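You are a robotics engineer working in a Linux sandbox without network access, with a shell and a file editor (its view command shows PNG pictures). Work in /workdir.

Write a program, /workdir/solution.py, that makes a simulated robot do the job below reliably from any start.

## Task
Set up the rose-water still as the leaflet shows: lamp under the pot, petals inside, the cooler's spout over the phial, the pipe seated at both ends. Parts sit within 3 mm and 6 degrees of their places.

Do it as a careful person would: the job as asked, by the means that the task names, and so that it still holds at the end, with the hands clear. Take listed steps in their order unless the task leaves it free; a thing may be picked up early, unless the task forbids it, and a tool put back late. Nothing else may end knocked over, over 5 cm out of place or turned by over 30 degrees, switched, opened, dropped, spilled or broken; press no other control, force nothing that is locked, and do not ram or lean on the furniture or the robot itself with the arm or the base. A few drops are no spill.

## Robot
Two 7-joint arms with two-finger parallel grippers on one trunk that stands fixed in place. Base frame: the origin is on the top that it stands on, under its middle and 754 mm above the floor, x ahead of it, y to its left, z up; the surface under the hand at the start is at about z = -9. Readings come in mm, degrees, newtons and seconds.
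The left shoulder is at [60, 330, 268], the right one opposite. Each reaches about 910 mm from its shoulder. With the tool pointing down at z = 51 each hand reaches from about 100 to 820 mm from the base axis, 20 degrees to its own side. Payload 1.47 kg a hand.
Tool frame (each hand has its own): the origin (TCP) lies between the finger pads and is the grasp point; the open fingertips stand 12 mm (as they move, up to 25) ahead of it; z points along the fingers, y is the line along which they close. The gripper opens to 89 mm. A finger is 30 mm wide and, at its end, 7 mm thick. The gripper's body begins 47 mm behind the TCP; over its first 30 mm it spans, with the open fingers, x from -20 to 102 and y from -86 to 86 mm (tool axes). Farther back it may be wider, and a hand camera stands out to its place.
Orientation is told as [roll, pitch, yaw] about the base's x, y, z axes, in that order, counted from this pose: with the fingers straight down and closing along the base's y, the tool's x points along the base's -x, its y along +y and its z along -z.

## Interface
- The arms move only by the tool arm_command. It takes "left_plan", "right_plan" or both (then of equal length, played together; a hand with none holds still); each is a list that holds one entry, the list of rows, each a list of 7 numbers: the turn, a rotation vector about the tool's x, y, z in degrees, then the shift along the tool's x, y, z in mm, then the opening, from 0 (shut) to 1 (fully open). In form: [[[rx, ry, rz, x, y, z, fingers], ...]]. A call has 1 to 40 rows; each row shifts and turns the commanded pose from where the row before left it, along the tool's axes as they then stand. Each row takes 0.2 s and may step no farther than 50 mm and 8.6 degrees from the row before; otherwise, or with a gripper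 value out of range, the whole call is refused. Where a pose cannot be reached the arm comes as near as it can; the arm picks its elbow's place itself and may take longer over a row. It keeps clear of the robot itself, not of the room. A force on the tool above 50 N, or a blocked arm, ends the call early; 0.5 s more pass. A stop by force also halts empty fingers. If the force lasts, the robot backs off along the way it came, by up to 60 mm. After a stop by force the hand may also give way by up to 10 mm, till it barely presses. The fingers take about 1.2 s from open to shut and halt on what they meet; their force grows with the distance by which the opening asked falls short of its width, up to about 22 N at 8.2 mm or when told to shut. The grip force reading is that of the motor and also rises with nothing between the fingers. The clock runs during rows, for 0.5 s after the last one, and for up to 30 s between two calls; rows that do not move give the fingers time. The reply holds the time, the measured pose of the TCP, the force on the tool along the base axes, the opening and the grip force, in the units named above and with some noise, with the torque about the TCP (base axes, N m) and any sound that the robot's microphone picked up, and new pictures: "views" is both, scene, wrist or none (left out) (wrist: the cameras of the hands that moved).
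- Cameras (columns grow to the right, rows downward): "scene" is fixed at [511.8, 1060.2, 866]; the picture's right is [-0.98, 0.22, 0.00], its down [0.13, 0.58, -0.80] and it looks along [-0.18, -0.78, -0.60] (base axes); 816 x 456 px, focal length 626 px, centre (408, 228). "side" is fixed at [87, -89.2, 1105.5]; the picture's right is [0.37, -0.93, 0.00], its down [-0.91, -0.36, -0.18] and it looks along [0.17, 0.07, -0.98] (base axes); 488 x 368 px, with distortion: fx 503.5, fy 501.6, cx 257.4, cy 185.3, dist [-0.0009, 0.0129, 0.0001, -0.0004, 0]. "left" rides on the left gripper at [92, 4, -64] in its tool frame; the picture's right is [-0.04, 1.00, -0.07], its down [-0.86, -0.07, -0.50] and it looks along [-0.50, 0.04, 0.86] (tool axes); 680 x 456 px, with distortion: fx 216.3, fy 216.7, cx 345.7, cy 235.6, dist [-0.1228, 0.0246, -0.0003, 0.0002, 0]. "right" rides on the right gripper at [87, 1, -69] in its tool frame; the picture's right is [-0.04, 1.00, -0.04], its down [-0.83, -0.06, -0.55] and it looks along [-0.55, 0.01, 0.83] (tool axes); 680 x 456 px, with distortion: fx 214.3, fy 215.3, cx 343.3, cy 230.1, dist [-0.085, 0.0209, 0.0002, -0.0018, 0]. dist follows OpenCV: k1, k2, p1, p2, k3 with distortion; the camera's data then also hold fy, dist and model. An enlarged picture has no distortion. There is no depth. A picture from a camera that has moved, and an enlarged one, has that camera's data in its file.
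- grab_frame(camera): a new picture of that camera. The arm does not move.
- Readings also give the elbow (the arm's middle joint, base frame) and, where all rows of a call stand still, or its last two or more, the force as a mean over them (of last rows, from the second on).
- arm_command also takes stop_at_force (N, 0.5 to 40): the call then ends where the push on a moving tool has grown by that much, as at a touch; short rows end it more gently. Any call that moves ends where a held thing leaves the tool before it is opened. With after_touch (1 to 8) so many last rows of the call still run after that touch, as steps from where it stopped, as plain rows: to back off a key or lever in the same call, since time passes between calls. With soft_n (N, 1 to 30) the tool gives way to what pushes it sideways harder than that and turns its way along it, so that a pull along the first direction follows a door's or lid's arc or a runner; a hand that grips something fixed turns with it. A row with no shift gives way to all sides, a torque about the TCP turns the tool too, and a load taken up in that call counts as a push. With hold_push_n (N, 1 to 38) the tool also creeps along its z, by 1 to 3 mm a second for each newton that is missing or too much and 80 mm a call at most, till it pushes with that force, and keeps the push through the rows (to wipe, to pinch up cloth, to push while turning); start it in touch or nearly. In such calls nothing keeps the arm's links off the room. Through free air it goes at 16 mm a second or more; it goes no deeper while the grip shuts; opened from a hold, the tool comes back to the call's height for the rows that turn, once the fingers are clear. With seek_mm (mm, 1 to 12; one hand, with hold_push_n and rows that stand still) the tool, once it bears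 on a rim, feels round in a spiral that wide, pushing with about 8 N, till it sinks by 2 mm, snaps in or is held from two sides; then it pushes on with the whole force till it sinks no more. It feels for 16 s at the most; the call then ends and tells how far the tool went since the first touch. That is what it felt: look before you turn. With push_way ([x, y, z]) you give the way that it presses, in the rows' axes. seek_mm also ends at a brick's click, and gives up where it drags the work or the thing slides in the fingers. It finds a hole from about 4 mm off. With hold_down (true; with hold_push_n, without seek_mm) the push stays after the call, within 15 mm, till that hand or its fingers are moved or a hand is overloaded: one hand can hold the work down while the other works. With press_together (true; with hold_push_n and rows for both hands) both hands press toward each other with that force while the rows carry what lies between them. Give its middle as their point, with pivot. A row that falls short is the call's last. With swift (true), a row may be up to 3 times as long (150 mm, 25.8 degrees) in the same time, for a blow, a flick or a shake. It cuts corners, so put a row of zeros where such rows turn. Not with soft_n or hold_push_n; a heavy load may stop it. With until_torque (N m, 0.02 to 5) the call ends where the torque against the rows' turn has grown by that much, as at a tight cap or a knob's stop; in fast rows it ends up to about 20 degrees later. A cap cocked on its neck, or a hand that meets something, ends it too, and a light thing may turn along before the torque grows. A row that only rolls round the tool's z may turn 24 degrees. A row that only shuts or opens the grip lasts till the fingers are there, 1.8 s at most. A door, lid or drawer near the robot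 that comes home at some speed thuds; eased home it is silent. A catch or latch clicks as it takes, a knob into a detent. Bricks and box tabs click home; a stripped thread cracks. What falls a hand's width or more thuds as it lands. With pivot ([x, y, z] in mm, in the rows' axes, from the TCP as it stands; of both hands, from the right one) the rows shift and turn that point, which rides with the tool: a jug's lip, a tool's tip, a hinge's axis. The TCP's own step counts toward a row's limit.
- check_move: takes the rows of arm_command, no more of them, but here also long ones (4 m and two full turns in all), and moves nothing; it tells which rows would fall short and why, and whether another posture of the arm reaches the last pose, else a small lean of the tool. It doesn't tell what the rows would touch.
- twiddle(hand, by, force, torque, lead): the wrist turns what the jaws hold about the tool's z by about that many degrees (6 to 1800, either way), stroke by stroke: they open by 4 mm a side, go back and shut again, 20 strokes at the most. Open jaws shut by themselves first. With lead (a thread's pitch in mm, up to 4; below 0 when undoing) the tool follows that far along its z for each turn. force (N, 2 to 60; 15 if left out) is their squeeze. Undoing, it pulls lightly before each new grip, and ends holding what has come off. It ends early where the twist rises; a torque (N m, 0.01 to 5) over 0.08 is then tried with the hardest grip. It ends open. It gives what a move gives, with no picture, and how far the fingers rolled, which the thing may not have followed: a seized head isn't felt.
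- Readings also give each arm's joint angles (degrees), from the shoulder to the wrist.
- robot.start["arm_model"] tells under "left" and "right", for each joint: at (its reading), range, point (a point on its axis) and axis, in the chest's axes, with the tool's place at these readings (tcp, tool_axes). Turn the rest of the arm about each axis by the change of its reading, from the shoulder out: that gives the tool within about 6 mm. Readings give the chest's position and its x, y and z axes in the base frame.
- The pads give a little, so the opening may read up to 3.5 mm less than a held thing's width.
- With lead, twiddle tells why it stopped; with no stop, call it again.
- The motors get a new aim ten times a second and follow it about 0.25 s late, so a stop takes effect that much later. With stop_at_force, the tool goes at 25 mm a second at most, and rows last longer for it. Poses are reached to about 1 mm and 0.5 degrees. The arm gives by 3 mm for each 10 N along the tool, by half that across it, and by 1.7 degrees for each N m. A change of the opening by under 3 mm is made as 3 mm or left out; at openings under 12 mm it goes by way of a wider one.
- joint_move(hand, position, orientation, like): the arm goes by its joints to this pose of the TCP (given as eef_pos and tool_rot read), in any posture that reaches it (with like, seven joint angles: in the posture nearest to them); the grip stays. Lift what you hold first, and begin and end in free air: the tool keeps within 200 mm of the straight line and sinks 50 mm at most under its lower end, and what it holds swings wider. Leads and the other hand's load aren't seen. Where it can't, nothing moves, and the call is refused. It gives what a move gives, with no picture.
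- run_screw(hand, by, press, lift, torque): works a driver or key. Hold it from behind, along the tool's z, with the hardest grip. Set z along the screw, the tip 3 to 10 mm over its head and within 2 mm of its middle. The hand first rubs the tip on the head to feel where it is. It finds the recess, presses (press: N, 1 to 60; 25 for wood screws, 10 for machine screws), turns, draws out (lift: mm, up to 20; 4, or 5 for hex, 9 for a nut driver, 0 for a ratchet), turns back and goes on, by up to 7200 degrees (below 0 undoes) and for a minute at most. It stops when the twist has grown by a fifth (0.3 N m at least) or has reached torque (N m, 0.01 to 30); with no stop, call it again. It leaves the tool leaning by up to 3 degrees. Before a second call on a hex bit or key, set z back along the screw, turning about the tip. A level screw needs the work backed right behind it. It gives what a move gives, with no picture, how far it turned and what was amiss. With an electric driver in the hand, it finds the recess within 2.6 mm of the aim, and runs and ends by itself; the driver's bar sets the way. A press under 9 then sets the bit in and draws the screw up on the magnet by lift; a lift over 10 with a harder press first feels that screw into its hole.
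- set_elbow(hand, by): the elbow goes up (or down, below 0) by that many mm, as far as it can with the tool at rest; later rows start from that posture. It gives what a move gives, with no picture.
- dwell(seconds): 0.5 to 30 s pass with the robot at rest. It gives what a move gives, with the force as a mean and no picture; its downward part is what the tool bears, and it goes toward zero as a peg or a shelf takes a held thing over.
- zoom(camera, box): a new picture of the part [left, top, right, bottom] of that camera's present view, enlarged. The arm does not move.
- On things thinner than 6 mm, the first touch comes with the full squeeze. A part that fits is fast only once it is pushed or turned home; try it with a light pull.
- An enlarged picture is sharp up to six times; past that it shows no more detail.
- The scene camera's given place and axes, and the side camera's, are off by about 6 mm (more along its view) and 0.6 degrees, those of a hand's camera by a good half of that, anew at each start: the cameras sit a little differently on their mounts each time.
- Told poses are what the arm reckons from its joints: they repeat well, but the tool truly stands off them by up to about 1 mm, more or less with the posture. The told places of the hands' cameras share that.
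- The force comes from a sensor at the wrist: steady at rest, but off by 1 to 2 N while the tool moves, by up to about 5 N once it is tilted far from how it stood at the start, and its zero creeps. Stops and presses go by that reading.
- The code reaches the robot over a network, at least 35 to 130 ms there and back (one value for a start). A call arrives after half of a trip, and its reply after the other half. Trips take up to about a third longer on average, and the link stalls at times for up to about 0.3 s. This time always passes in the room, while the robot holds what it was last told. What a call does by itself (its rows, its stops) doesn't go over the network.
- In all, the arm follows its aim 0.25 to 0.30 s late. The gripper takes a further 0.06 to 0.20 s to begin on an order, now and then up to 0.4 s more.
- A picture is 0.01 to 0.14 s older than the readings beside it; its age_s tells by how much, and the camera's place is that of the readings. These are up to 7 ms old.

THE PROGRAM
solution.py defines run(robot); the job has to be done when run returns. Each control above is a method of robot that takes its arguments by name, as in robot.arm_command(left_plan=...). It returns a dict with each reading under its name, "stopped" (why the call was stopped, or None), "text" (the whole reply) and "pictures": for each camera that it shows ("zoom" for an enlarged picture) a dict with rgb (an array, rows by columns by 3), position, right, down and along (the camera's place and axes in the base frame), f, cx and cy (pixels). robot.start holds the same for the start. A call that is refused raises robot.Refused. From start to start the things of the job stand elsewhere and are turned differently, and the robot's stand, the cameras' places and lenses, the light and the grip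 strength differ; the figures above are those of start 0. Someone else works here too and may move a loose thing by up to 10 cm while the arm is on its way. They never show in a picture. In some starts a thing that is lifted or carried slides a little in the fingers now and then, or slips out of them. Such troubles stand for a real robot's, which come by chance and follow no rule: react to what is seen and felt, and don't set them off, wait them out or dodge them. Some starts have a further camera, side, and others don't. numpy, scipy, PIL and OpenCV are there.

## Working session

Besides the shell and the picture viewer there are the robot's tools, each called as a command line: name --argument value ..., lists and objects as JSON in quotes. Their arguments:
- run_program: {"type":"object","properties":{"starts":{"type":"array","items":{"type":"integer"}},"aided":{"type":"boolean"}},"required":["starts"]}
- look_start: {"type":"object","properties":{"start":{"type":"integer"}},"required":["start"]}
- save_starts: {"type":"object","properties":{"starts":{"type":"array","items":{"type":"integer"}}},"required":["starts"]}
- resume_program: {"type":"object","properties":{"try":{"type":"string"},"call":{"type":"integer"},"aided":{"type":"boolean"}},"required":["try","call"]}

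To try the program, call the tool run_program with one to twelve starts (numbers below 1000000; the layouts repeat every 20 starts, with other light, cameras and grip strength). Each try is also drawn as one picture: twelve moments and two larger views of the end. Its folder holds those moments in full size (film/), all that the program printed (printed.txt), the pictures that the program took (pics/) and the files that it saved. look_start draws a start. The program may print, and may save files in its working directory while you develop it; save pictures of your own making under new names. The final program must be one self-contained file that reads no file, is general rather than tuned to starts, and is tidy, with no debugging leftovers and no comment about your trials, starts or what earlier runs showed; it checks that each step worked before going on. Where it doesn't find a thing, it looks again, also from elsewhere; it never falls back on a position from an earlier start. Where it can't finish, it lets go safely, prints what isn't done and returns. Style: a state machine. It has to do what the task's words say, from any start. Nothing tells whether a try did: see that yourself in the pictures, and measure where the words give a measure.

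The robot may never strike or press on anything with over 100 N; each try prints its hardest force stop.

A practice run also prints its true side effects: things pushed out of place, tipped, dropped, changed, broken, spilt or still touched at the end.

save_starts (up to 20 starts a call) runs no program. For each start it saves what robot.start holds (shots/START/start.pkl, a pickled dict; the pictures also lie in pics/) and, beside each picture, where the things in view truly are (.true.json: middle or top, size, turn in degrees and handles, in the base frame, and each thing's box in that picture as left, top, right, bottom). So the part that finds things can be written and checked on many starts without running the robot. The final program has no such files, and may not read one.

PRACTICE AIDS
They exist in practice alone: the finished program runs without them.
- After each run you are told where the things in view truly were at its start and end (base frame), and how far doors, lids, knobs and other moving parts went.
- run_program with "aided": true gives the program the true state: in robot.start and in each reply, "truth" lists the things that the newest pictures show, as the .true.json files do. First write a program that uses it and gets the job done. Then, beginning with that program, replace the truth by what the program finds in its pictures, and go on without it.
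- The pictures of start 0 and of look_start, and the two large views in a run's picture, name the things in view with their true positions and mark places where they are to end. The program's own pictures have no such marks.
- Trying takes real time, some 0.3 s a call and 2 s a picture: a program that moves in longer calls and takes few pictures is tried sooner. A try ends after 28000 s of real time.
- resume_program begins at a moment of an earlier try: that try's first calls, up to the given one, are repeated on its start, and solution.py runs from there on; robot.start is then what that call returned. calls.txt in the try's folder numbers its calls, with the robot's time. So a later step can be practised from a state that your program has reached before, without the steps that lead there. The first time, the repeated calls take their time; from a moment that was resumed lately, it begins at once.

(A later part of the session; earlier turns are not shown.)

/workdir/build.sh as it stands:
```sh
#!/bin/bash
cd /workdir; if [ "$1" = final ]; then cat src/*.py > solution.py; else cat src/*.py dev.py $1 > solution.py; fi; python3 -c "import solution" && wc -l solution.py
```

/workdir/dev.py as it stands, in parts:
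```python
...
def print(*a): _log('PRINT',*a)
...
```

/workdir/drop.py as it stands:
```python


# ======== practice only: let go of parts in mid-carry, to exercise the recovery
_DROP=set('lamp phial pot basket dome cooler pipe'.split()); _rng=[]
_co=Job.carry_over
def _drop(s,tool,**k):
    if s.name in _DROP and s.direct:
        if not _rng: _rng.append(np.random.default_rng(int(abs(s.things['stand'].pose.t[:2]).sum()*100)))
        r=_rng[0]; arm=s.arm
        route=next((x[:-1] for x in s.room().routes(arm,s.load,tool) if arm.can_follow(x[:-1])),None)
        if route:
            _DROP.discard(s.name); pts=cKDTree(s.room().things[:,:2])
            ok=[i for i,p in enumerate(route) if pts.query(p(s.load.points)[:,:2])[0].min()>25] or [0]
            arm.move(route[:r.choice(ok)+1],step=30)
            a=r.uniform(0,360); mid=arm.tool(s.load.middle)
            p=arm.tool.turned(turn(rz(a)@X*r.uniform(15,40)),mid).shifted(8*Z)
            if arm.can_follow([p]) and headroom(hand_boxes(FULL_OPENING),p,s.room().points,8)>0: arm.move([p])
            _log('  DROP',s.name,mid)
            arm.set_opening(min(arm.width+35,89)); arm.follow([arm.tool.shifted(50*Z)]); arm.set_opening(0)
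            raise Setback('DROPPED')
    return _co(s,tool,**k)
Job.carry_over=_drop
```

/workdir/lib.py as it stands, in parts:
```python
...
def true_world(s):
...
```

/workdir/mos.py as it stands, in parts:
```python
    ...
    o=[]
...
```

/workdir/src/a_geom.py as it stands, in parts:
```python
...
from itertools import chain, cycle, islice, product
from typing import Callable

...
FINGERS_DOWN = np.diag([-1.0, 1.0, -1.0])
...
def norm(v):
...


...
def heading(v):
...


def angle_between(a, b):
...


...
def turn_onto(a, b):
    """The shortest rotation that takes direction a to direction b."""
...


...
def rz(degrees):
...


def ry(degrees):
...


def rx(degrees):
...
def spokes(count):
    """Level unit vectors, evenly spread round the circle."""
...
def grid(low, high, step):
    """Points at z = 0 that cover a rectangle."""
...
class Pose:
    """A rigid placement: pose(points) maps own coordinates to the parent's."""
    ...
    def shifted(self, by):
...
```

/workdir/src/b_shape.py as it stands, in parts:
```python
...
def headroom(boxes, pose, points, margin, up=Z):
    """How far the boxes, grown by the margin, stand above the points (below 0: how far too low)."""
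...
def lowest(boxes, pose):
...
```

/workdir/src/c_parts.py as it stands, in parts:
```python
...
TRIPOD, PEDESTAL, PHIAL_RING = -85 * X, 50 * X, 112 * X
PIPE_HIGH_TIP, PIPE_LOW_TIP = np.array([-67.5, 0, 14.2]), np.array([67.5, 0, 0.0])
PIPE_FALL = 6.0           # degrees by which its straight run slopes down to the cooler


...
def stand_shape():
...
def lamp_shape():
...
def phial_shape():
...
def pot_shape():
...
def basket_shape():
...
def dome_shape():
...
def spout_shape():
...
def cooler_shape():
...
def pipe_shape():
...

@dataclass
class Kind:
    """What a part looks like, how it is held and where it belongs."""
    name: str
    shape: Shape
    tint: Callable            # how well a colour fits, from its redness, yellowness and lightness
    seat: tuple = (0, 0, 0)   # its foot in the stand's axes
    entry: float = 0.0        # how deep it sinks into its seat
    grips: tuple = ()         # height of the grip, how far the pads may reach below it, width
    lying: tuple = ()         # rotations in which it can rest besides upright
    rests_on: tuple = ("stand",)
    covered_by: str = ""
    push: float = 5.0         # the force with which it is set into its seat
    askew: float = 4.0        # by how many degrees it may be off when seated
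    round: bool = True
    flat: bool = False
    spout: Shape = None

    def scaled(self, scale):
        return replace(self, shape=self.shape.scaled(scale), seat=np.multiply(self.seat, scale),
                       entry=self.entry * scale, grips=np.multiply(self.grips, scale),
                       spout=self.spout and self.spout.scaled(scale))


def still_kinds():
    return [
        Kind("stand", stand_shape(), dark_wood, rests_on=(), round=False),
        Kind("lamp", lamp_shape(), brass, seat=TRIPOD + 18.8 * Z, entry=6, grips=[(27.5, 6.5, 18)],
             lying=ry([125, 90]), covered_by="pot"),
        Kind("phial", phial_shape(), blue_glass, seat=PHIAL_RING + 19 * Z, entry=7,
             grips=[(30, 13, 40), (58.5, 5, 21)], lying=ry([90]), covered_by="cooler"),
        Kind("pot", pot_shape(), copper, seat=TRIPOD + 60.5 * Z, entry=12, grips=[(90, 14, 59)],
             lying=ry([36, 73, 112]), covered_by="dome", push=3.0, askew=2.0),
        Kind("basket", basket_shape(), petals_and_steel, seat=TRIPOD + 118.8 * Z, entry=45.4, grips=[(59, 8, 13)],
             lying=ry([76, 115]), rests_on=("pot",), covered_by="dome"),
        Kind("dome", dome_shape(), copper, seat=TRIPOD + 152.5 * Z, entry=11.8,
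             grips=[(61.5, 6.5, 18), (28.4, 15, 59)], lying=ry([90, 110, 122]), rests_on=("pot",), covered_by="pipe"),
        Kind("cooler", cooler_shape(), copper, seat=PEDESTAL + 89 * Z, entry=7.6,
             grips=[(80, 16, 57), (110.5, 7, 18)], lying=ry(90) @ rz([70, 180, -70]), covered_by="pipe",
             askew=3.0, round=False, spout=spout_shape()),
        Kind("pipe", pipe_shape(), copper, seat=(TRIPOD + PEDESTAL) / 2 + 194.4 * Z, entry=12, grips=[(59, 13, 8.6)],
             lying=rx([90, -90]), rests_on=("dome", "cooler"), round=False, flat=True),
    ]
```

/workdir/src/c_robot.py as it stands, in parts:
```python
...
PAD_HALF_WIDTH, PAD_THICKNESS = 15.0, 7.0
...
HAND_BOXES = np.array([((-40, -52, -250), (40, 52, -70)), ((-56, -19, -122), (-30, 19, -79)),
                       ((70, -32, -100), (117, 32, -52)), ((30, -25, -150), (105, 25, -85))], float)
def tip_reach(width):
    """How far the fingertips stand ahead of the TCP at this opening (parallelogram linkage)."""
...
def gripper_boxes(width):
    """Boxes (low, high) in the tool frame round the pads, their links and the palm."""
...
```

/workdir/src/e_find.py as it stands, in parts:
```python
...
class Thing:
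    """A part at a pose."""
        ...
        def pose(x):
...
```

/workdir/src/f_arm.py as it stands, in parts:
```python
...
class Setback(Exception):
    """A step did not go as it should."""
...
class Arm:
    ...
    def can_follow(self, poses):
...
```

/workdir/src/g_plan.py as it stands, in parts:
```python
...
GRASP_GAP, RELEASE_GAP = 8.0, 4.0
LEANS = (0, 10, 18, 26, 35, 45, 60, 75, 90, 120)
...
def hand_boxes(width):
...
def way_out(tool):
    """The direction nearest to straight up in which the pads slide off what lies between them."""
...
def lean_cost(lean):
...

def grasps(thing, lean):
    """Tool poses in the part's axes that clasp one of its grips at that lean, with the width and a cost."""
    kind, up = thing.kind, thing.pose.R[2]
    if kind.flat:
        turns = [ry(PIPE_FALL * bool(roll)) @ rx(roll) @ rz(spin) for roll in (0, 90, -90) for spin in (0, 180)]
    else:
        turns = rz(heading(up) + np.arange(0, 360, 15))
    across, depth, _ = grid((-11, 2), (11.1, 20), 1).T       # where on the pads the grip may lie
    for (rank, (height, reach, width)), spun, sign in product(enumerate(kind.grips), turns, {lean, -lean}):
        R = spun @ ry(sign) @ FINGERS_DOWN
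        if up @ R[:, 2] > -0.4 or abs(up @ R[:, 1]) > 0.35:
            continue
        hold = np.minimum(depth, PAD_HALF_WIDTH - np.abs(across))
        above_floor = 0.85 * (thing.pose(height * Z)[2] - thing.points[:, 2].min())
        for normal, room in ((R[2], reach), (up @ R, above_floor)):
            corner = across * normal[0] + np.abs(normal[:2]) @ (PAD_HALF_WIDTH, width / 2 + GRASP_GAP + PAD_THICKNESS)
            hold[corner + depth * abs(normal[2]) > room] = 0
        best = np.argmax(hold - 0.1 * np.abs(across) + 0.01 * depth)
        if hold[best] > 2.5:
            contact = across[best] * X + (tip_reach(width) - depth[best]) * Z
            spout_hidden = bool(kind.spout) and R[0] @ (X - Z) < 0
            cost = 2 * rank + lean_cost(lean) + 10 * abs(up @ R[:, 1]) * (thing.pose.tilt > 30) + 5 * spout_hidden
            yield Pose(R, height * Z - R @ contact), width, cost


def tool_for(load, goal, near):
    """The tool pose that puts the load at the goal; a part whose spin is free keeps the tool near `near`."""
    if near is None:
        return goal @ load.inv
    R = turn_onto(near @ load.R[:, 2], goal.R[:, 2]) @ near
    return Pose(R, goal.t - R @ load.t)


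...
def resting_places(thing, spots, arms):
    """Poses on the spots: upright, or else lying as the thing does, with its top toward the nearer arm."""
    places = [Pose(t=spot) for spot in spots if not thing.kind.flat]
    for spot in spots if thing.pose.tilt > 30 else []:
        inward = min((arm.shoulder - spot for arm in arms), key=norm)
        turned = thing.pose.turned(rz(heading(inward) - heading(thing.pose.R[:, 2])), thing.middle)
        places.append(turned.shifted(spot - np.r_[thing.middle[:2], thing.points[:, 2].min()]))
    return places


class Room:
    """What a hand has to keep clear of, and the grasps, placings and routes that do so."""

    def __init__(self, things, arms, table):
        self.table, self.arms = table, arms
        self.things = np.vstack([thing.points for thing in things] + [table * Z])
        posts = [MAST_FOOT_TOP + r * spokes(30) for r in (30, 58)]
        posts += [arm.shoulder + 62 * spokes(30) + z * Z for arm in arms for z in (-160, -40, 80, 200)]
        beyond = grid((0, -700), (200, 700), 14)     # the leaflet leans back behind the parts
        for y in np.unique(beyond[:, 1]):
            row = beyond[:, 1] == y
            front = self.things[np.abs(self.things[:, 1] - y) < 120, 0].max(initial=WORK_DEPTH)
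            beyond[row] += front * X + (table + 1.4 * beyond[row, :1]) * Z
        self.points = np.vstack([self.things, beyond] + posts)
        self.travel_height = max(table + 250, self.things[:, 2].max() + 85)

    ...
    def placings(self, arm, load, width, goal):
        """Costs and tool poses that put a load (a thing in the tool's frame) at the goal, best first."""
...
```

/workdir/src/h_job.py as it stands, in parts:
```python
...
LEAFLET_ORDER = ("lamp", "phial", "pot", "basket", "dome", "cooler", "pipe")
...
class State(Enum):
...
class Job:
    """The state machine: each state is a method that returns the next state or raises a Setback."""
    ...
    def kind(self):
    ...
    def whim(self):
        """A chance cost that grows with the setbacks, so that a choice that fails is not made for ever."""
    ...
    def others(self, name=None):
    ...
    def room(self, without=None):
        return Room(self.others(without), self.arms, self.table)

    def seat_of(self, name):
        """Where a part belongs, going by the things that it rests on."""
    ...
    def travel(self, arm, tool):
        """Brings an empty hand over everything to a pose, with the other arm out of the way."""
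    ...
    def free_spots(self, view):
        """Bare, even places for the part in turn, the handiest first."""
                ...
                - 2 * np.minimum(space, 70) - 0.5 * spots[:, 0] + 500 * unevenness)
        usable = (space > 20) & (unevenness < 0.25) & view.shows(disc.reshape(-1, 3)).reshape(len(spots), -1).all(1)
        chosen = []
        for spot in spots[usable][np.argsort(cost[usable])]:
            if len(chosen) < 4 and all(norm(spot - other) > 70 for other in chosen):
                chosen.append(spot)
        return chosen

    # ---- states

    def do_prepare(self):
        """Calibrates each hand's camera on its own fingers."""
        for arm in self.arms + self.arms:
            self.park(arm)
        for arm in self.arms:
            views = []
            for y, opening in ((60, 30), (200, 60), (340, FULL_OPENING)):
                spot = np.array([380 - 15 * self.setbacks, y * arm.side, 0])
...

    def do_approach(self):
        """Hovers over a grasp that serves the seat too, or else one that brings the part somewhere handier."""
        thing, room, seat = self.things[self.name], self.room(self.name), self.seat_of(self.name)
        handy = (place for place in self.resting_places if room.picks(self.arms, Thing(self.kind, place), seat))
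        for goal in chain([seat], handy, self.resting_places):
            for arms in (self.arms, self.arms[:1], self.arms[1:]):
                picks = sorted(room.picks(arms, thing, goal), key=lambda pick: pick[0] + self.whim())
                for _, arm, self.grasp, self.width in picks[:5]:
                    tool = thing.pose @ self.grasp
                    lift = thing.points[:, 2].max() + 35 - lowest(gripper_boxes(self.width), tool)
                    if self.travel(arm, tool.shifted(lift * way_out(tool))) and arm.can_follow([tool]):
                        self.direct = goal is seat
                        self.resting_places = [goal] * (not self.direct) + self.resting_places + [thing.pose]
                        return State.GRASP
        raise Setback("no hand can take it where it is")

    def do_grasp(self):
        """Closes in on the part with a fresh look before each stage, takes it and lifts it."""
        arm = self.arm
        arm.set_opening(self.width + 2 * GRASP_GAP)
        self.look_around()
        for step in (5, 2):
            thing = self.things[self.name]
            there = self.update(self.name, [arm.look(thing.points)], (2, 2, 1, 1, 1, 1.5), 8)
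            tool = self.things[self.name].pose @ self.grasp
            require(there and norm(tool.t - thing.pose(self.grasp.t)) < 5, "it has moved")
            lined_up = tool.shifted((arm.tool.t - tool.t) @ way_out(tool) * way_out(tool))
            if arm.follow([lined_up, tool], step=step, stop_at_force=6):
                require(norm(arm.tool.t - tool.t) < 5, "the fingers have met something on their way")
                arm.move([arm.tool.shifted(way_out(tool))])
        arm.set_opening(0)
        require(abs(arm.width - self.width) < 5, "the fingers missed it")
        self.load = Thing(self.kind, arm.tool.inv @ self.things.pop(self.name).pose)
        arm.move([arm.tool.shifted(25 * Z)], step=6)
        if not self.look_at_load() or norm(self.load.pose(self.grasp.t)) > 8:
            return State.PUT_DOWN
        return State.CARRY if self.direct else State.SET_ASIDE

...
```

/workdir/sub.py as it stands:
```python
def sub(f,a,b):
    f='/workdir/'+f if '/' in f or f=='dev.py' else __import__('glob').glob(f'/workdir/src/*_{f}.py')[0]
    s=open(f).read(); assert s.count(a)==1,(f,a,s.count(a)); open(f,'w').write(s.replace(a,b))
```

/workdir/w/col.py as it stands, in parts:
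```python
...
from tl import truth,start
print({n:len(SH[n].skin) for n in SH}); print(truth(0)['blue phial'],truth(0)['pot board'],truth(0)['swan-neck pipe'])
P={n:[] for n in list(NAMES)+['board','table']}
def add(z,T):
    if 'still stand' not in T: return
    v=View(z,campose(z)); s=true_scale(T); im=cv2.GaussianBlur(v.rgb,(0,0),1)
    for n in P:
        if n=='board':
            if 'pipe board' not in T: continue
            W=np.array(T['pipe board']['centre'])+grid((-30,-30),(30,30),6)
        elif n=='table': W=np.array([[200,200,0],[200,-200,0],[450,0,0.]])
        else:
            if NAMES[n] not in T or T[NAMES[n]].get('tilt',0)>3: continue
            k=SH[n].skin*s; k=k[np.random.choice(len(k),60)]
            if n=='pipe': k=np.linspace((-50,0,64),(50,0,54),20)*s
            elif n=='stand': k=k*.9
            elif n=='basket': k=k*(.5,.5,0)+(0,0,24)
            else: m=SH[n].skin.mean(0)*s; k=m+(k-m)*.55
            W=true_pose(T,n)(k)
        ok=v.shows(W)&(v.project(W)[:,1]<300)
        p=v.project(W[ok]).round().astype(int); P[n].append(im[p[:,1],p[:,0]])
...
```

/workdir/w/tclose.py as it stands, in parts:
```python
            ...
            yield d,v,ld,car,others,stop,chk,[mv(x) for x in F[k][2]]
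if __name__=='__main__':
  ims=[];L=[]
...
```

```bash
cd /workdir && export OMP_NUM_THREADS=1 && sed -i 's/10 \* abs(up @ R\[:, 1\]) \* (thing.pose.tilt > 30)/6 * abs(up @ R[:, 1])/' src/g_plan.py && cat > w/tfall.py <<'E'
# offline: can a fallen part be brought to its seat? usage: tfall.py part[,part] layouts...
import sys; sys.path.insert(0,'.')
from lib import *
TILT=dict(lamp=[125],phial=[90],pot=[36,73,112],basket=[76],dome=[110,110,90],cooler=[90],pipe=[90])
class FV:
    def __init__(s,T):
        g=grid((0,-700),(700,700),2); m=np.zeros(len(g))
        for b in ('pipe board','pot board'):
            if b in T:
                t=T[b]; l=(g-t['centre'])@rz(t['yaw']); m[(abs(l[:,0])<t['size'][0]/2)&(abs(l[:,1])<t['size'][1]/2)]=1
        s.m=m.reshape(351,701); s.colours=(s.m,s.m)
    def lookup(s,p): return np.clip((p[...,0]/2).astype(int),0,350),np.clip(((p[...,1]+700)/2).astype(int),0,700)
    def shows(s,p): return np.ones(len(p),bool)
def scene(s,n):
    arms,K,W,T=true_world(s); st=W['stand'].pose
    J=Job.__new__(Job); J.arms,J.kinds,J.things,J.table,J.name=arms,K,W,st.t[2],n; J.visits=Counter(); J.random=np.random.default_rng(0)
    for m in LEAFLET_ORDER[:LEAFLET_ORDER.index(n)]: W[m]=Thing(K[m],st@Pose(t=K[m].seat))
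    return J,FV(T)
def hops(J,V):
    o=''; n=J.name
    for hop in range(4):
        th,room,seat=J.things[n],J.room(n),J.seat_of(n)
        J.resting_places=resting_places(th,J.free_spots(V),J.arms)
        for goal,a,g,w in J.plans(): break
        else: return o+'X',0
        o+=f'{a.name[0]}{angle_between(g.R[:,2],-Z):.0f}'+('w' if w>30 else '')
        if norm(goal.t-seat.t)<1: return o,1
        load=Thing(th.kind,g.inv); tool=room.placings(a,load,w,goal)[0][1]
        p=tool@load.pose; o+='_' if p.tilt>60 else '^'
        if p.tilt<60: p=Pose(turn_onto(p.R[:,2],Z)@p.R,np.r_[p.t[:2],J.table+4])
        J.things[n]=Thing(th.kind,p)
    return o+'LOOP',0
if __name__=='__main__':
  for n in sys.argv[1].split(','):
    ok=N=0; O=[]; t0=time.time()
    for s in map(int,sys.argv[2:]):
        r=np.random.default_rng(s); J,V=scene(s%20,n); k=J.kind
        if n not in J.things: continue
        a,b=J.things[n].middle,J.seat_of(n).t; tree=cKDTree(np.vstack([J.room(n).things]+[x.shoulder+85*spokes(30) for x in J.arms])[:,:2])
        while 1:
            R=rz(r.uniform(0,360))@(ry(r.choice(TILT[n])) if k.round else k.lying[r.integers(len(k.lying))])
            c=a+(b-a)*r.uniform(0,.9)+r.normal(0,45,3); th=Thing(k,Pose(R)); z=J.table+8*V.m[V.lookup(c)]
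            th=Thing(k,Pose(R,np.r_[c[:2]-th.middle[:2],z-th.points[:,2].min()]))
            if tree.query(th.points[:,:2])[0].min()>3 and 100<c[0]<520: break
        J.things[n]=th; o,g=hops(J,V); ok+=g; N+=1
        O.append(f'{s}:{o}'+('' if g else f'@{th.middle[0]:.0f},{th.middle[1]:.0f},t{th.pose.tilt:.0f},h{heading(R[:,2]):.0f}'))
    print(n,f'{ok}/{N} {time.time()-t0:.0f}s',' '.join(O),flush=True)
E
python3 - <<'E'
from sub import sub
s=open('src/h_job.py').read()
a=s.index("    def do_approach"); b=s.index("    def do_grasp")
s=s[:a]+'''    def do_approach(self):
        """Hovers over the grasp of the first plan that the arm can carry out."""
        thing = self.things[self.name]
        for goal, arm, self.grasp, self.width in self.plans():
            tool = thing.pose @ self.grasp
            lift = thing.points[:, 2].max() + 35 - lowest(gripper_boxes(self.width), tool)
            if self.travel(arm, tool.shifted(lift * way_out(tool))) and arm.can_follow([tool]):
                self.direct = goal not in self.resting_places
                self.resting_places = [goal] * (not self.direct) + self.resting_places + [thing.pose]
                return State.GRASP
        raise Setback("no hand can take it where it is")

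'''+s[b:]
s=s.replace('''    # ---- states
''','''    def plans(self):
        """Goals, arms, grasps and widths: first those that serve the seat, then those that lead somewhere handier."""
        thing, room, seat = self.things[self.name], self.room(self.name), self.seat_of(self.name)
        handy = (place for place in self.resting_places if room.picks(self.arms, Thing(self.kind, place), seat))
        for goal in chain([seat], handy, self.resting_places):
            for arms in (self.arms, self.arms[:1], self.arms[1:]):
                picks = sorted(room.picks(arms, thing, goal), key=lambda pick: pick[0] + self.whim())
                if not picks and arms is self.arms:
                    break
                yield from ((goal, *pick[1:]) for pick in picks[:5])

    # ---- states
''')
open('src/h_job.py','w').write(s)
E
(python3 w/tfall.py phial,basket,pipe $(seq 0 19) > w/o1.txt 2>&1 &) ; timeout 560 python3 w/tfall.py dome,cooler $(seq 0 19); cat w/o1.txt
```

```text
dome 20/20 58s 0:r90 1:l75 2:l60w 3:l45w 4:l90 5:l90 6:l90 7:l26 8:l26w 9:r26w 10:l90 11:r90 12:l26w 13:l90w 14:l90w 15:l90 16:l26 17:l75 18:l120 19:l120
cooler 20/20 15s 0:r26w 1:l45w 2:r90 3:l60w 4:r26w 5:r75 6:l35 7:r26w 8:r35w 9:r26 10:r75 11:l75w 12:r60w 13:r35w 14:l45w 15:r26w 16:r35w 17:r26w 18:r26w 19:r60w
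```

```bash
cd /workdir && export OMP_NUM_THREADS=1 && timeout 500 python3 w/tfall.py pot,lamp $(seq 0 19); cat w/o1.txt
```

```text
pot 20/20 20s 0:r18w 1:l60w 2:l10w 3:l0w 4:l10w 5:l60w 6:l18w 7:l60w 8:l60w 9:r60w 10:l60w 11:l60w 12:l60w 13:l90w 14:l10w 15:l60w 16:l90w 17:l10w 18:l0w 19:l10w
lamp 0/20 140s 0:X@229,280,t125,h-131 1:X@224,272,t125,h152 2:X@211,197,t125,h94 3:X@300,389,t125,h31 4:X@402,310,t125,h-20 5:X@335,112,t125,h-70 6:X@217,312,t125,h67 7:X@324,492,t125,h-46 8:X@170,387,t125,h-32 9:X@170,230,t125,h175 10:X@282,266,t125,h-63 11:X@227,478,t125,h-26 12:X@165,129,t125,h83 13:X@171,127,t125,h-20 14:X@147,192,t125,h-61 15:X@173,285,t125,h-78 16:X@216,318,t125,h-156 17:X@278,94,t125,h139 18:X@254,135,t125,h-157 19:X@230,150,t125,h-101
phial 20/20 117s 0:r75 1:l75 2:r35w 3:r90w_l75w 4:r120w_l60w 5:r60w 6:l60w 7:l60w 8:r75w 9:r75 10:r75w 11:r26w 12:l90 13:r120w_r75 14:l75 15:r90w_l75 16:r90_l75 17:r75 18:r75w_l75 19:r75^r0w
basket 20/20 62s 0:l35 1:l120_l75 2:l18 3:l45 4:r75 5:l90 6:l45 7:l75 8:l10 9:r18 10:l18 11:l75 12:l18 13:l90 14:r75 15:l18 16:l10 17:r45 18:l60 19:r120_l45
pipe 0/20 2s 0:X@418,-346,t90,h-41 1:X@307,-43,t90,h-86 2:X@435,-237,t90,h-22 3:X@281,-71,t90,h96 4:X@338,-156,t90,h19 5:X@397,-168,t90,h-133 6:X@398,-105,t90,h155 7:X@364,-30,t90,h-170 8:X@321,-267,t90,h28 9:X@458,-375,t90,h164 10:X@399,-286,t90,h-2 11:X@374,-50,t90,h136 12:X@422,-165,t90,h-180 13:X@407,-280,t90,h-49 14:X@363,-72,t90,h-176 15:X@324,-132,t90,h-21 16:X@488,-164,t90,h-66 17:X@293,-300,t90,h-146 18:X@359,-265,t90,h172 19:X@398,-357,t90,h-115
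```

```bash
cd /workdir && export OMP_NUM_THREADS=1 && python3 - <<'E'
from sub import sub
sub('plan','((R[2], reach), (up @ R, above_floor))','((R[2] * (1, 0, 1), reach), (up @ R, above_floor))')
sub('plan','grid((-11, 2), (11.1, 20), 1).T  ','grid((-11, 2), (11, 20), 0.5).T  ')
sub('plan','''    """Poses on the spots: upright, or else lying as the thing does, with its top toward the nearer arm."""
    places = [Pose(t=spot) for spot in spots if not thing.kind.flat]
    for spot in spots if thing.pose.tilt > 30 else []:
        inward = min((arm.shoulder - spot for arm in arms), key=norm)
        turned = thing.pose.turned(rz(heading(inward) - heading(thing.pose.R[:, 2])), thing.middle)
        places.append(turned.shifted(spot - np.r_[thing.middle[:2], thing.points[:, 2].min()]))
    return places
''','''    """Poses on the spots: upright, or else on edge or lying as the thing does, with its top toward the nearer arm."""
    places, tilt = [Pose(t=spot) for spot in spots if not thing.kind.flat], thing.pose.tilt
    for new_tilt, spot in product(thing.kind.rights_itself + (tilt,), spots if tilt > 30 else []):
        inward = min((arm.shoulder - spot for arm in arms), key=norm)
        R = rz(heading(inward)) @ ry(new_tilt - tilt) @ rz(-heading(thing.pose.R[:, 2])) @ thing.pose.R
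        turned = Thing(thing.kind, Pose(R))
        places.append(Pose(R, spot - np.r_[turned.middle[:2], turned.points[:, 2].min()]))
    return places
''')
sub('parts','''    rests_on: tuple = ("stand",)''','''    rights_itself: tuple = () # tilts from which it settles back on its foot
    rests_on: tuple = ("stand",)''')
sub('parts','''grips=[(27.5, 6.5, 18)],
             lying=ry([125, 90]),''','''grips=[(27.5, 6.5, 18), (7, 12, 48)],
             lying=ry([125, 90]), rights_itself=(25, 50),''')
E
sed -i 's/lamp=\[125\]/lamp=[125,125,90]/' w/tfall.py;  (python3 w/tfall.py pipe $(seq 0 19) > w/o1.txt 2>&1 &) ; timeout 500 python3 w/tfall.py lamp $(seq 0 19); cat w/o1.txt
```

```text
pipe 15/20 10s 0:r89 1:l90 2:X@435,-237,t90,h-22 3:X@281,-71,t90,h96 4:l90 5:l90 6:l90 7:l90_l90_l90_l90_LOOP@364,-30,t90,h-170 8:r90 9:r90 10:r90_r90_r90_r90_LOOP@399,-286,t90,h-2 11:l90 12:r89 13:r91 14:l90 15:l90 16:X@488,-164,t90,h-66 17:r89 18:r91 19:r90
```

```bash
cd /workdir && export OMP_NUM_THREADS=1 && python3 - <<'E'
from sub import sub
import re
sub('parts','''PIPE_FALL = 6.0           # degrees by which its straight run slopes down to the cooler
''','')
sub('parts','''@dataclass
class Kind:''','''class Grip(NamedTuple):
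    """A place on a part to take it by."""
    height: float
    reach: float              # how far the pads may reach below it
    width: float
    aside: float = 0.0


@dataclass
class Kind:''')
sub('parts','''    grips: tuple = ()         # height of the grip, how far the pads may reach below it, width''','''    grips: tuple = ()         # the best first''')
sub('parts','grips=np.multiply(self.grips, scale),','grips=[Grip(*np.multiply(grip, scale)) for grip in self.grips],')
s=open('src/c_parts.py').read(); a=s.index('def still_kinds')
s=s[:a]+'''def still_kinds():
    return [
        Kind("stand", stand_shape(), dark_wood, rests_on=(), round=False),
        Kind("lamp", lamp_shape(), brass, seat=TRIPOD + 18.8 * Z, entry=6, covered_by="pot",
             grips=[Grip(27.5, 6.5, 18), Grip(7, 12, 48)], lying=ry([125, 90]), teeters=(25, 50)),
        Kind("phial", phial_shape(), blue_glass, seat=PHIAL_RING + 19 * Z, entry=7, covered_by="cooler",
             grips=[Grip(30, 13, 40), Grip(58.5, 5, 21)], lying=ry([90])),
        Kind("pot", pot_shape(), copper, seat=TRIPOD + 60.5 * Z, entry=12, covered_by="dome",
             grips=[Grip(90, 14, 59)], lying=ry([36, 73, 112]), push=3.0, askew=2.0),
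        Kind("basket", basket_shape(), petals_and_steel, seat=TRIPOD + 118.8 * Z, entry=45.4, covered_by="dome",
             grips=[Grip(59, 8, 13)], lying=ry([76, 115]), rests_on=("pot",)),
        Kind("dome", dome_shape(), copper, seat=TRIPOD + 152.5 * Z, entry=11.8, covered_by="pipe",
             grips=[Grip(61.5, 6.5, 18), Grip(28.4, 15, 59)], lying=ry([90, 110, 122]), rests_on=("pot",)),
        Kind("cooler", cooler_shape(), copper, seat=PEDESTAL + 89 * Z, entry=7.6, covered_by="pipe",
             grips=[Grip(80, 16, 57), Grip(110.5, 7, 18)], lying=ry(90) @ rz([70, 180, -70]),
             askew=3.0, round=False, spout=spout_shape()),
        Kind("pipe", pipe_shape(), copper, seat=(TRIPOD + PEDESTAL) / 2 + 194.4 * Z, entry=12,
             grips=[Grip(59, 13, 8.6), Grip(43, 14, 8.6, -67.5), Grip(29, 14, 8.6, 67.5)], lying=rx([90, -90]),
             rests_on=("dome", "cooler"), round=False, flat=True),
    ]
'''
s=s.replace('    rights_itself: tuple = () # tilts','    teeters: tuple = ()       # tilts')
open('src/c_parts.py','w').write(s)
sub('geom','from typing import Callable','from typing import Callable, NamedTuple')
sub('plan','thing.kind.rights_itself','thing.kind.teeters')
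s=open('src/g_plan.py').read()
a=s.index("def grasps("); b=s.index("def tool_for")
s=s[:a]+'''def ways_round(kind, spot, up):
    """Turns that take a hand from above to the ways in which it can clasp a part at a spot."""
    if not kind.flat:
        return rz(heading(up) + np.arange(0, 360, 15))
    origins, axes = kind.shape.cones[:, :3], kind.shape.cones[:, 3:6]
    along_tube = turn_onto(X, axes[norm(np.cross(spot - origins, axes)).argmin()])
    return [along_tube @ rx(roll) @ rz(spin) for roll in (0, 90, -90) for spin in (0, 180)]


def grasps(thing, lean):
    """Tool poses in the part's axes that clasp one of its grips at that lean, with the width and a cost."""
    kind, up = thing.kind, thing.pose.R[2]
    across, depth, _ = grid((-11, 2), (11, 20), 0.5).T       # where on the pads the grip may lie
    for rank, (height, reach, width, aside) in enumerate(kind.grips):
        spot = height * Z + aside * X
        above_floor = 0.85 * (thing.pose(spot)[2] - thing.points[:, 2].min())
        corner = (PAD_HALF_WIDTH, width / 2 + GRASP_GAP + PAD_THICKNESS)
        for spun, sign in product(ways_round(kind, spot, up), {lean, -lean}):
            R = spun @ ry(sign) @ FINGERS_DOWN
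            if up @ R[:, 2] > -0.4 or abs(up @ R[:, 1]) > 0.35:
                continue
            hold = np.minimum(depth, PAD_HALF_WIDTH - np.abs(across))
            for normal, room in ((R[2] * (1, 0, 1), reach), (up @ R, above_floor)):
                hold[np.abs(normal[:2]) @ corner + across * normal[0] + depth * abs(normal[2]) > room] = 0
            best = np.argmax(hold - 0.1 * np.abs(across) + 0.01 * depth)
            if hold[best] > 2.4:
                contact = across[best] * X + (tip_reach(width) - depth[best]) * Z
                spout_hidden = bool(kind.spout) and R[0] @ (X - Z) < 0
                cost = 2 * rank + lean_cost(lean) + 6 * abs(up @ R[:, 1]) + 5 * spout_hidden
                yield Pose(R, spot - R @ contact), width, cost


'''+s[b:]
s=s.replace('''    def __init__(self, things, arms, table):
        self.table, self.arms = table, arms
        self.things = np.vstack([thing.points for thing in things] + [table * Z])
''','''    def __init__(self, things, without, arms, table):
        self.table, self.arms = table, arms
        everything = np.vstack([thing.points for thing in things] + [table * Z])
        self.things = np.vstack([thing.points for thing in things if thing.kind.name != without] + [table * Z])
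''').replace('front = self.things[np.abs(self.things[:, 1] - y) < 120, 0]','front = everything[np.abs(everything[:, 1] - y) < 120, 0]')
open('src/g_plan.py','w').write(s)
sub('job','Room(self.others(without), self.arms','Room(self.things.values(), without, self.arms')
E
(timeout 400 python3 w/tfall.py lamp 0 1 2 3 4 5 > w/o1.txt 2>&1 &) ; timeout 500 python3 w/tfall.py pipe $(seq 0 39); sleep 100; cat w/o1.txt
```

```text
pipe 38/40 31s 0:r91 1:l90 2:r90 3:l90 4:l90 5:l90 6:l90 7:l88 8:r90 9:r90 10:r90_r90_r90_r90_LOOP@399,-286,t90,h-2 11:l90 12:r89 13:r90 14:l90 15:l90 16:r91 17:r89 18:r91 19:r90 20:r91 21:l90 22:r89 23:l90 24:l90 25:l90 26:l90 27:r90 28:r108 29:r90 30:r90_r90_r90_r90_LOOP@371,-267,t90,h175 31:r89 32:r89 33:r90 34:r89 35:l90 36:r90 37:r91 38:r89 39:r90
```

```bash
cd /workdir && export OMP_NUM_THREADS=1 && sleep 20; cat w/o1.txt; cat > w/t1.py <<'E'
import sys; sys.path[:0]=['.','w']
from tfall import *
J,V=scene(3,'lamp'); k=J.kind
for tilt in (125,90):
    R=rz(31)@ry(tilt); th=Thing(k,Pose(R)); th=Thing(k,Pose(R,(300,-420,J.table-th.points[:,2].min()))); J.things['lamp']=th
    room=J.room('lamp')
    for lean in LEANS:
        for g,w,c in grasps(th,lean):
            t=th.pose@g
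            if abs(t.R[2,1])<.1: print(tilt,lean,round(w),'tooltilt',round(angle_between(t.R[:,2],-Z)),'camz',t.R[2,0].round(2),'cost',round(room.cost(J.arms[1],t,w+16),1),'self',round(headroom(hand_boxes(w+16),t,th.points,.2,way_out(t)),1),'low',round(lowest(HAND_BOXES,t)-J.table))
    for p in resting_places(th,J.free_spots(V)[:1],J.arms):
        t0=time.time(); print(round(p.tilt),len(room.picks(J.arms,th,p)),round(time.time()-t0,1))
E
timeout 200 python3 w/t1.py
```

```text
125 60 47 tooltilt 65 camz -0.91 cost inf self inf low -57
125 60 47 tooltilt 65 camz 0.91 cost inf self 112.2 low 10
125 75 47 tooltilt 50 camz -0.77 cost inf self inf low -26
125 75 47 tooltilt 50 camz 0.77 cost 1.8 self 74.2 low 38
125 90 47 tooltilt 35 camz -0.57 cost inf self 25.7 low 6
125 90 47 tooltilt 35 camz 0.57 cost 1.7 self 25.7 low 64
125 120 18 tooltilt 5 camz -0.09 cost 0.1 self -22.0 low 72
125 120 18 tooltilt 5 camz 0.09 cost 1.2 self -22.0 low 89
125 120 47 tooltilt 5 camz -0.09 cost 0.1 self 22.1 low 78
125 120 47 tooltilt 5 camz 0.09 cost 1.1 self 22.1 low 95
0 0 0.1
25 0 0.1
50 0 0.1
125 7 0.1
90 26 47 tooltilt 64 camz -0.9 cost inf self inf low -55
90 26 47 tooltilt 64 camz 0.9 cost inf self 89.0 low 12
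90 35 47 tooltilt 55 camz -0.82 cost inf self inf low -37
90 35 47 tooltilt 55 camz 0.82 cost 1.9 self 86.0 low 29
90 45 18 tooltilt 45 camz -0.71 cost inf self inf low -14
90 45 18 tooltilt 45 camz 0.71 cost 1.8 self 88.6 low 48
90 45 47 tooltilt 45 camz -0.71 cost inf self 54.1 low -15
90 45 47 tooltilt 45 camz 0.71 cost 1.8 self 54.1 low 47
90 60 18 tooltilt 30 camz -0.5 cost 0.4 self 105.9 low 22
90 60 18 tooltilt 30 camz 0.5 cost 1.9 self 70.5 low 76
90 60 47 tooltilt 30 camz -0.5 cost 0.1 self 45.4 low 19
90 60 47 tooltilt 30 camz 0.5 cost 1.7 self 45.4 low 73
90 75 18 tooltilt 15 camz -0.26 cost 0.2 self 57.0 low 59
90 75 18 tooltilt 15 camz 0.26 cost 1.5 self 57.0 low 97
90 75 47 tooltilt 15 camz -0.26 cost 0.1 self 21.8 low 55
90 75 47 tooltilt 15 camz 0.26 cost 1.4 self 21.8 low 92
90 90 18 tooltilt 0 camz 0.0 cost 0.1 self 27.9 low 81
90 90 18 tooltilt 0 camz 0.0 cost 1.1 self 27.9 low 81
90 90 47 tooltilt 0 camz 0.0 cost 0.3 self 12.1 low 79
90 90 47 tooltilt 0 camz 0.0 cost 1.1 self 12.1 low 79
90 120 18 tooltilt 30 camz 0.5 cost 3.3 self -0.4 low 87
90 120 18 tooltilt 30 camz -0.5 cost 3.1 self -0.4 low 33
90 120 47 tooltilt 30 camz 0.5 cost 3.5 self 25.4 low 80
90 120 47 tooltilt 30 camz -0.5 cost 3.9 self 25.4 low 26
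0 2 0.7
25 5 0.3
50 20 0.3
90 26 0.3
```

```bash
cd /workdir && export OMP_NUM_THREADS=1 && cat w/o1.txt; python3 - <<'E'
from sub import sub
sub('plan','''    for new_tilt, spot in product(thing.kind.teeters + (tilt,), spots if tilt > 30 else []):''','''    tilts = [halfway for halfway in thing.kind.halfway if halfway < tilt - 20] + [tilt]
    for new_tilt, spot in product(tilts, spots if tilt > 30 else []):''')
sub('parts','teeters=(25, 50)','halfway=(45, 90)')
sub('parts','teeters: tuple = ()       # tilts from which it settles back on its foot','halfway: tuple = ()       # tilts at which it can be set down on its way back to upright')
E
(timeout 300 python3 w/tfall.py phial $(seq 20 39) > w/o1.txt 2>&1 &) ; timeout 400 python3 w/tfall.py lamp 0 1 2 3 4 5 6 7; cat > w/t1.py <<'E'
import sys; sys.path[:0]=['.','w']
from tfall import *
for s,n,c,h,tilt in ((2,'phial',(158,-143),168,90),(3,'dome',(233,171),-123,110),(5,'dome',(511,224),46,110)):
    J,V=scene(s,n); k=J.kind; R=rz(h)@ry(tilt); th=Thing(k,Pose(R))
    J.things[n]=Thing(k,Pose(R,np.r_[c-th.middle[:2],J.table-th.points[:,2].min()])); t0=time.time(); print(n,hops(J,V),time.time()-t0)
E
timeout 150 python3 w/t1.py; cat w/o1.txt
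```

```text
lamp 8/8 320s 0:r120w_l90^l0 1:l26w^l10 2:l75w^l0 3:l75w^l0 4:l90w_l60^l0 5:l26w^l0 6:l120w_r60^l10 7:l60^l0
phial ('r75', 1) 0.8712365627288818
dome ('l120w_l90', 1) 13.412941455841064
dome ('l90w', 1) 0.3416554927825928
phial 19/20 257s 20:r120w_l75 21:l75w_r26w 22:l75 23:r75w 24:r60 25:r35w 26:l60 27:r26w 28:r75w_r45w 29:r26w 30:r26w 31:r35w 32:r90w_r75w 33:r60 34:l60w_l75 35:l75w_l26w 36:r120w_r75 37:r120w_r60 38:r75w_l75w 39:X@260,-298,t90,h-179
```

```bash
cd /workdir && ./build.sh drop.py
```

```text
1831 solution.py
```

run_program --starts '[82,83,84,85,87,88]' --aided true

```text
start 82: the program ran to its end; ended at 1826 s after 1280 calls; force stops 0; side effects: none; picture: runs/022_start82/film.png
truly, at the start (base frame, mm): still stand middle [278.0, -35.0, 41.0], turned -174.0 degrees; spirit lamp middle [183.0, 429.0, 22.0], turned 109.0 degrees; blue phial middle [226.0, -277.0, 34.0], turned 113.0 degrees; copper still pot middle [308.0, 490.0, 49.0], turned 12.0 degrees; petal basket middle [234.0, 340.0, 35.0], turned 40.0 degrees; onion dome middle [322.0, 352.0, 36.0], turned -110.0 degrees; coil cooler middle [347.0, -149.0, 59.0], turned 106.0 degrees; swan-neck pipe middle [429.0, -221.0, 37.0], turned -87.0 degrees; pipe board middle [345.0, -226.0, 13.0], turned -87.0 degrees; still leaflet middle [583.0, 85.0, 119.0], turned -89.0 degrees
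truly, at the end (base frame, mm): still stand middle [278.0, -35.0, 41.0], turned -174.0 degrees; spirit lamp middle [358.0, -27.0, 32.0], turned 34.0 degrees; blue phial middle [173.0, -45.0, 44.0], turned -119.0 degrees; copper still pot middle [357.0, -27.0, 102.0], turned -131.0 degrees; petal basket middle [358.0, -27.0, 139.0], turned -23.0 degrees; onion dome middle [357.0, -26.0, 171.0], turned -31.0 degrees; coil cooler middle [214.0, -41.0, 134.0], turned -175.0 degrees; swan-neck pipe middle [294.0, -33.0, 210.0], turned -173.0 degrees

start 83: the program ran to its end; ended at 1190 s after 843 calls; force stops 0; side effects: none; picture: runs/022_start83/film.png
truly, at the start (base frame, mm): still stand middle [236.0, 65.0, 40.0], turned 166.0 degrees; spirit lamp middle [271.0, 514.0, 21.0], turned 85.0 degrees; blue phial middle [303.0, -276.0, 34.0], turned -158.0 degrees; copper still pot middle [379.0, 545.0, 50.0], turned -99.0 degrees; petal basket middle [293.0, 316.0, 35.0], turned -156.0 degrees; onion dome middle [342.0, 335.0, 36.0], turned -131.0 degrees; coil cooler middle [330.0, -179.0, 59.0], turned -65.0 degrees; swan-neck pipe middle [414.0, -182.0, 37.0], turned -84.0 degrees; still leaflet middle [587.0, 92.0, 121.0], turned -93.0 degrees; pipe board middle [327.0, -191.0, 12.0], turned -84.0 degrees; pot board middle [304.0, 420.0, -2.0], turned -91.0 degrees; small yellow t-shirt middle [567.0, 499.0, 26.0], its own corners (two of the hem, then the upper outer ends) [[646.0, 507.0, -5.0], [574.0, 495.0, -5.0], [514.0, 595.0, -5.0], [626.0, 424.0, -5.0]], the middle of its top edge [483.0, 518.0, -1.0], 20% lying open
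truly, at the end (base frame, mm): still stand middle [236.0, 65.0, 40.0], turned 166.0 degrees; spirit lamp middle [317.0, 46.0, 31.0], turned -8.0 degrees; blue phial middle [129.0, 92.0, 43.0], turned 170.0 degrees; copper still pot middle [316.0, 46.0, 104.0], turned -151.0 degrees; petal basket middle [317.0, 45.0, 142.0], turned 45.0 degrees; onion dome middle [316.0, 45.0, 176.0], turned -136.0 degrees; coil cooler middle [170.0, 82.0, 138.0], turned 167.0 degrees; swan-neck pipe middle [252.0, 61.0, 216.0], turned 166.0 degrees

start 84: the program ran to its end; ended at 1189 s after 705 calls; force stops 0; side effects: none; picture: runs/022_start84/film.png
truly, at the start (base frame, mm): still stand middle [327.0, 74.0, 39.0], turned 161.0 degrees; spirit lamp middle [262.0, 478.0, 20.0], turned -94.0 degrees; blue phial middle [189.0, -321.0, 24.0], turned 85.0 degrees; copper still pot middle [451.0, 488.0, 51.0], turned -117.0 degrees; petal basket middle [314.0, 382.0, 33.0], turned 59.0 degrees; onion dome middle [340.0, 288.0, 34.0], turned -65.0 degrees; coil cooler middle [316.0, -150.0, 57.0], turned -171.0 degrees; swan-neck pipe middle [423.0, -211.0, 35.0], turned -88.0 degrees; still leaflet middle [617.0, 66.0, 125.0], turned -93.0 degrees; pipe board middle [338.0, -213.0, 11.0], turned -88.0 degrees; pot board middle [352.0, 389.0, -3.0], turned -91.0 degrees; small yellow t-shirt middle [622.0, 452.0, 25.0], its own corners (two of the hem, then the upper outer ends) [[702.0, 454.0, -5.0], [629.0, 448.0, -5.0], [577.0, 552.0, -6.0], [675.0, 373.0, -6.0]], the middle of its top edge [540.0, 477.0, -2.0], 20% lying open
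truly, at the end (base frame, mm): still stand middle [327.0, 74.0, 39.0], turned 161.0 degrees; spirit lamp middle [404.0, 48.0, 29.0], turned -102.0 degrees; blue phial middle [226.0, 109.0, 41.0], turned -105.0 degrees; copper still pot middle [560.0, 626.0, 39.0], turned 21.0 degrees; petal basket middle [314.0, 382.0, 33.0], turned 59.0 degrees; onion dome middle [340.0, 288.0, 34.0], turned -65.0 degrees; coil cooler middle [316.0, -150.0, 57.0], turned -171.0 degrees; swan-neck pipe middle [423.0, -211.0, 35.0], turned -88.0 degrees

start 85: the program ran to its end; ended at 688 s after 394 calls; force stops 0; side effects: none; picture: runs/022_start85/film.png
truly, at the start (base frame, mm): still stand middle [321.0, 4.0, 37.0], turned 156.0 degrees; spirit lamp middle [219.0, 417.0, 19.0], turned -142.0 degrees; blue phial middle [303.0, -307.0, 31.0], turned 60.0 degrees; copper still pot middle [440.0, 415.0, 50.0], turned 90.0 degrees; petal basket middle [246.0, 295.0, 32.0], turned -144.0 degrees; onion dome middle [362.0, 282.0, 33.0], turned -11.0 degrees; coil cooler middle [332.0, -204.0, 56.0], turned -26.0 degrees; swan-neck pipe middle [398.0, -238.0, 34.0], turned -98.0 degrees; pipe board middle [314.0, -226.0, 10.0], turned -98.0 degrees; still leaflet middle [613.0, 38.0, 116.0], turned -90.0 degrees; pot board middle [361.0, 378.0, -3.0], turned -96.0 degrees
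truly, at the end (base frame, mm): still stand middle [321.0, 4.0, 37.0], turned 156.0 degrees; spirit lamp middle [394.0, -30.0, 28.0], turned 164.0 degrees; blue phial middle [226.0, 47.0, 40.0], turned -31.0 degrees; copper still pot middle [483.0, 47.0, 38.0], turned 50.0 degrees; petal basket middle [246.0, 295.0, 32.0], turned -144.0 degrees; onion dome middle [362.0, 282.0, 33.0], turned -11.0 degrees; coil cooler middle [332.0, -204.0, 56.0], turned -26.0 degrees; swan-neck pipe middle [398.0, -238.0, 34.0], turned -98.0 degrees

start 87: the program ran to its end; ended at 1269 s after 937 calls; force stops 0; side effects: none; picture: runs/022_start87/film.png
truly, at the start (base frame, mm): still stand middle [291.0, 122.0, 43.0], turned -143.0 degrees; spirit lamp middle [264.0, 516.0, 25.0], turned 141.0 degrees; blue phial middle [204.0, -261.0, 37.0], turned 165.0 degrees; copper still pot middle [415.0, 451.0, 56.0], turned 2.0 degrees; petal basket middle [216.0, 330.0, 38.0], turned 44.0 degrees; onion dome middle [264.0, 430.0, 39.0], turned 30.0 degrees; coil cooler middle [326.0, -130.0, 61.0], turned 65.0 degrees; swan-neck pipe middle [406.0, -190.0, 40.0], turned -92.0 degrees; still leaflet middle [586.0, 171.0, 123.0], turned -90.0 degrees; pipe board middle [322.0, -187.0, 16.0], turned -92.0 degrees; pot board middle [325.0, 421.0, 3.0], turned -92.0 degrees; small yellow t-shirt middle [600.0, 490.0, 30.0], its own corners (two of the hem, then the upper outer ends) [[679.0, 491.0, 0.0], [606.0, 486.0, 0.0], [555.0, 591.0, 0.0], [651.0, 411.0, 0.0]], the middle of its top edge [517.0, 517.0, 4.0], 20% lying open
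truly, at the end (base frame, mm): still stand middle [291.0, 122.0, 43.0], turned -143.0 degrees; spirit lamp middle [354.0, 169.0, 34.0], turned 118.0 degrees; blue phial middle [208.0, 58.0, 46.0], turned 46.0 degrees; copper still pot middle [355.0, 169.0, 104.0], turned -34.0 degrees; petal basket middle [355.0, 168.0, 141.0], turned -1.0 degrees; onion dome middle [356.0, 168.0, 174.0], turned 82.0 degrees; coil cooler middle [240.0, 84.0, 137.0], turned -144.0 degrees; swan-neck pipe middle [414.0, -113.0, 11.0], turned -93.0 degrees; pipe board middle [322.0, -188.0, 16.0], turned -93.0 degrees; still leaflet middle [586.0, 171.0, 123.0], turned -90.0 degrees

start 88: the program ran to its end; ended at 1312 s after 930 calls; force stops 0; side effects: none; picture: runs/022_start88/film.png
truly, at the start (base frame, mm): still stand middle [272.0, 41.0, 46.0], turned -128.0 degrees; spirit lamp middle [231.0, 412.0, 28.0], turned 128.0 degrees; blue phial middle [242.0, -404.0, 32.0], turned 121.0 degrees; copper still pot middle [352.0, 401.0, 59.0], turned -152.0 degrees; petal basket middle [248.0, 310.0, 41.0], turned -145.0 degrees; onion dome middle [341.0, 265.0, 42.0], turned 88.0 degrees; coil cooler middle [277.0, -225.0, 65.0], turned 114.0 degrees; swan-neck pipe middle [358.0, -250.0, 42.0], turned -89.0 degrees; still leaflet middle [572.0, 64.0, 132.0], turned -95.0 degrees; pipe board middle [271.0, -252.0, 18.0], turned -89.0 degrees; small yellow t-shirt middle [587.0, 394.0, 32.0], its own corners (two of the hem, then the upper outer ends) [[666.0, 394.0, 1.0], [593.0, 390.0, 1.0], [543.0, 495.0, 1.0], [637.0, 314.0, 1.0]], the middle of its top edge [504.0, 421.0, 5.0], 20% lying open; pot board middle [316.0, 342.0, 4.0], turned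 -87.0 degrees
truly, at the end (base frame, mm): still stand middle [272.0, 41.0, 46.0], turned -128.0 degrees; spirit lamp middle [324.0, 106.0, 36.0], turned -143.0 degrees; blue phial middle [206.0, -44.0, 49.0], turned -99.0 degrees; copper still pot middle [323.0, 106.0, 109.0], turned -177.0 degrees; petal basket middle [324.0, 105.0, 147.0], turned 96.0 degrees; onion dome middle [325.0, 105.0, 181.0], turned 5.0 degrees; coil cooler middle [232.0, -11.0, 142.0], turned -129.0 degrees; swan-neck pipe middle [284.0, 54.0, 221.0], turned -129.0 degrees
```

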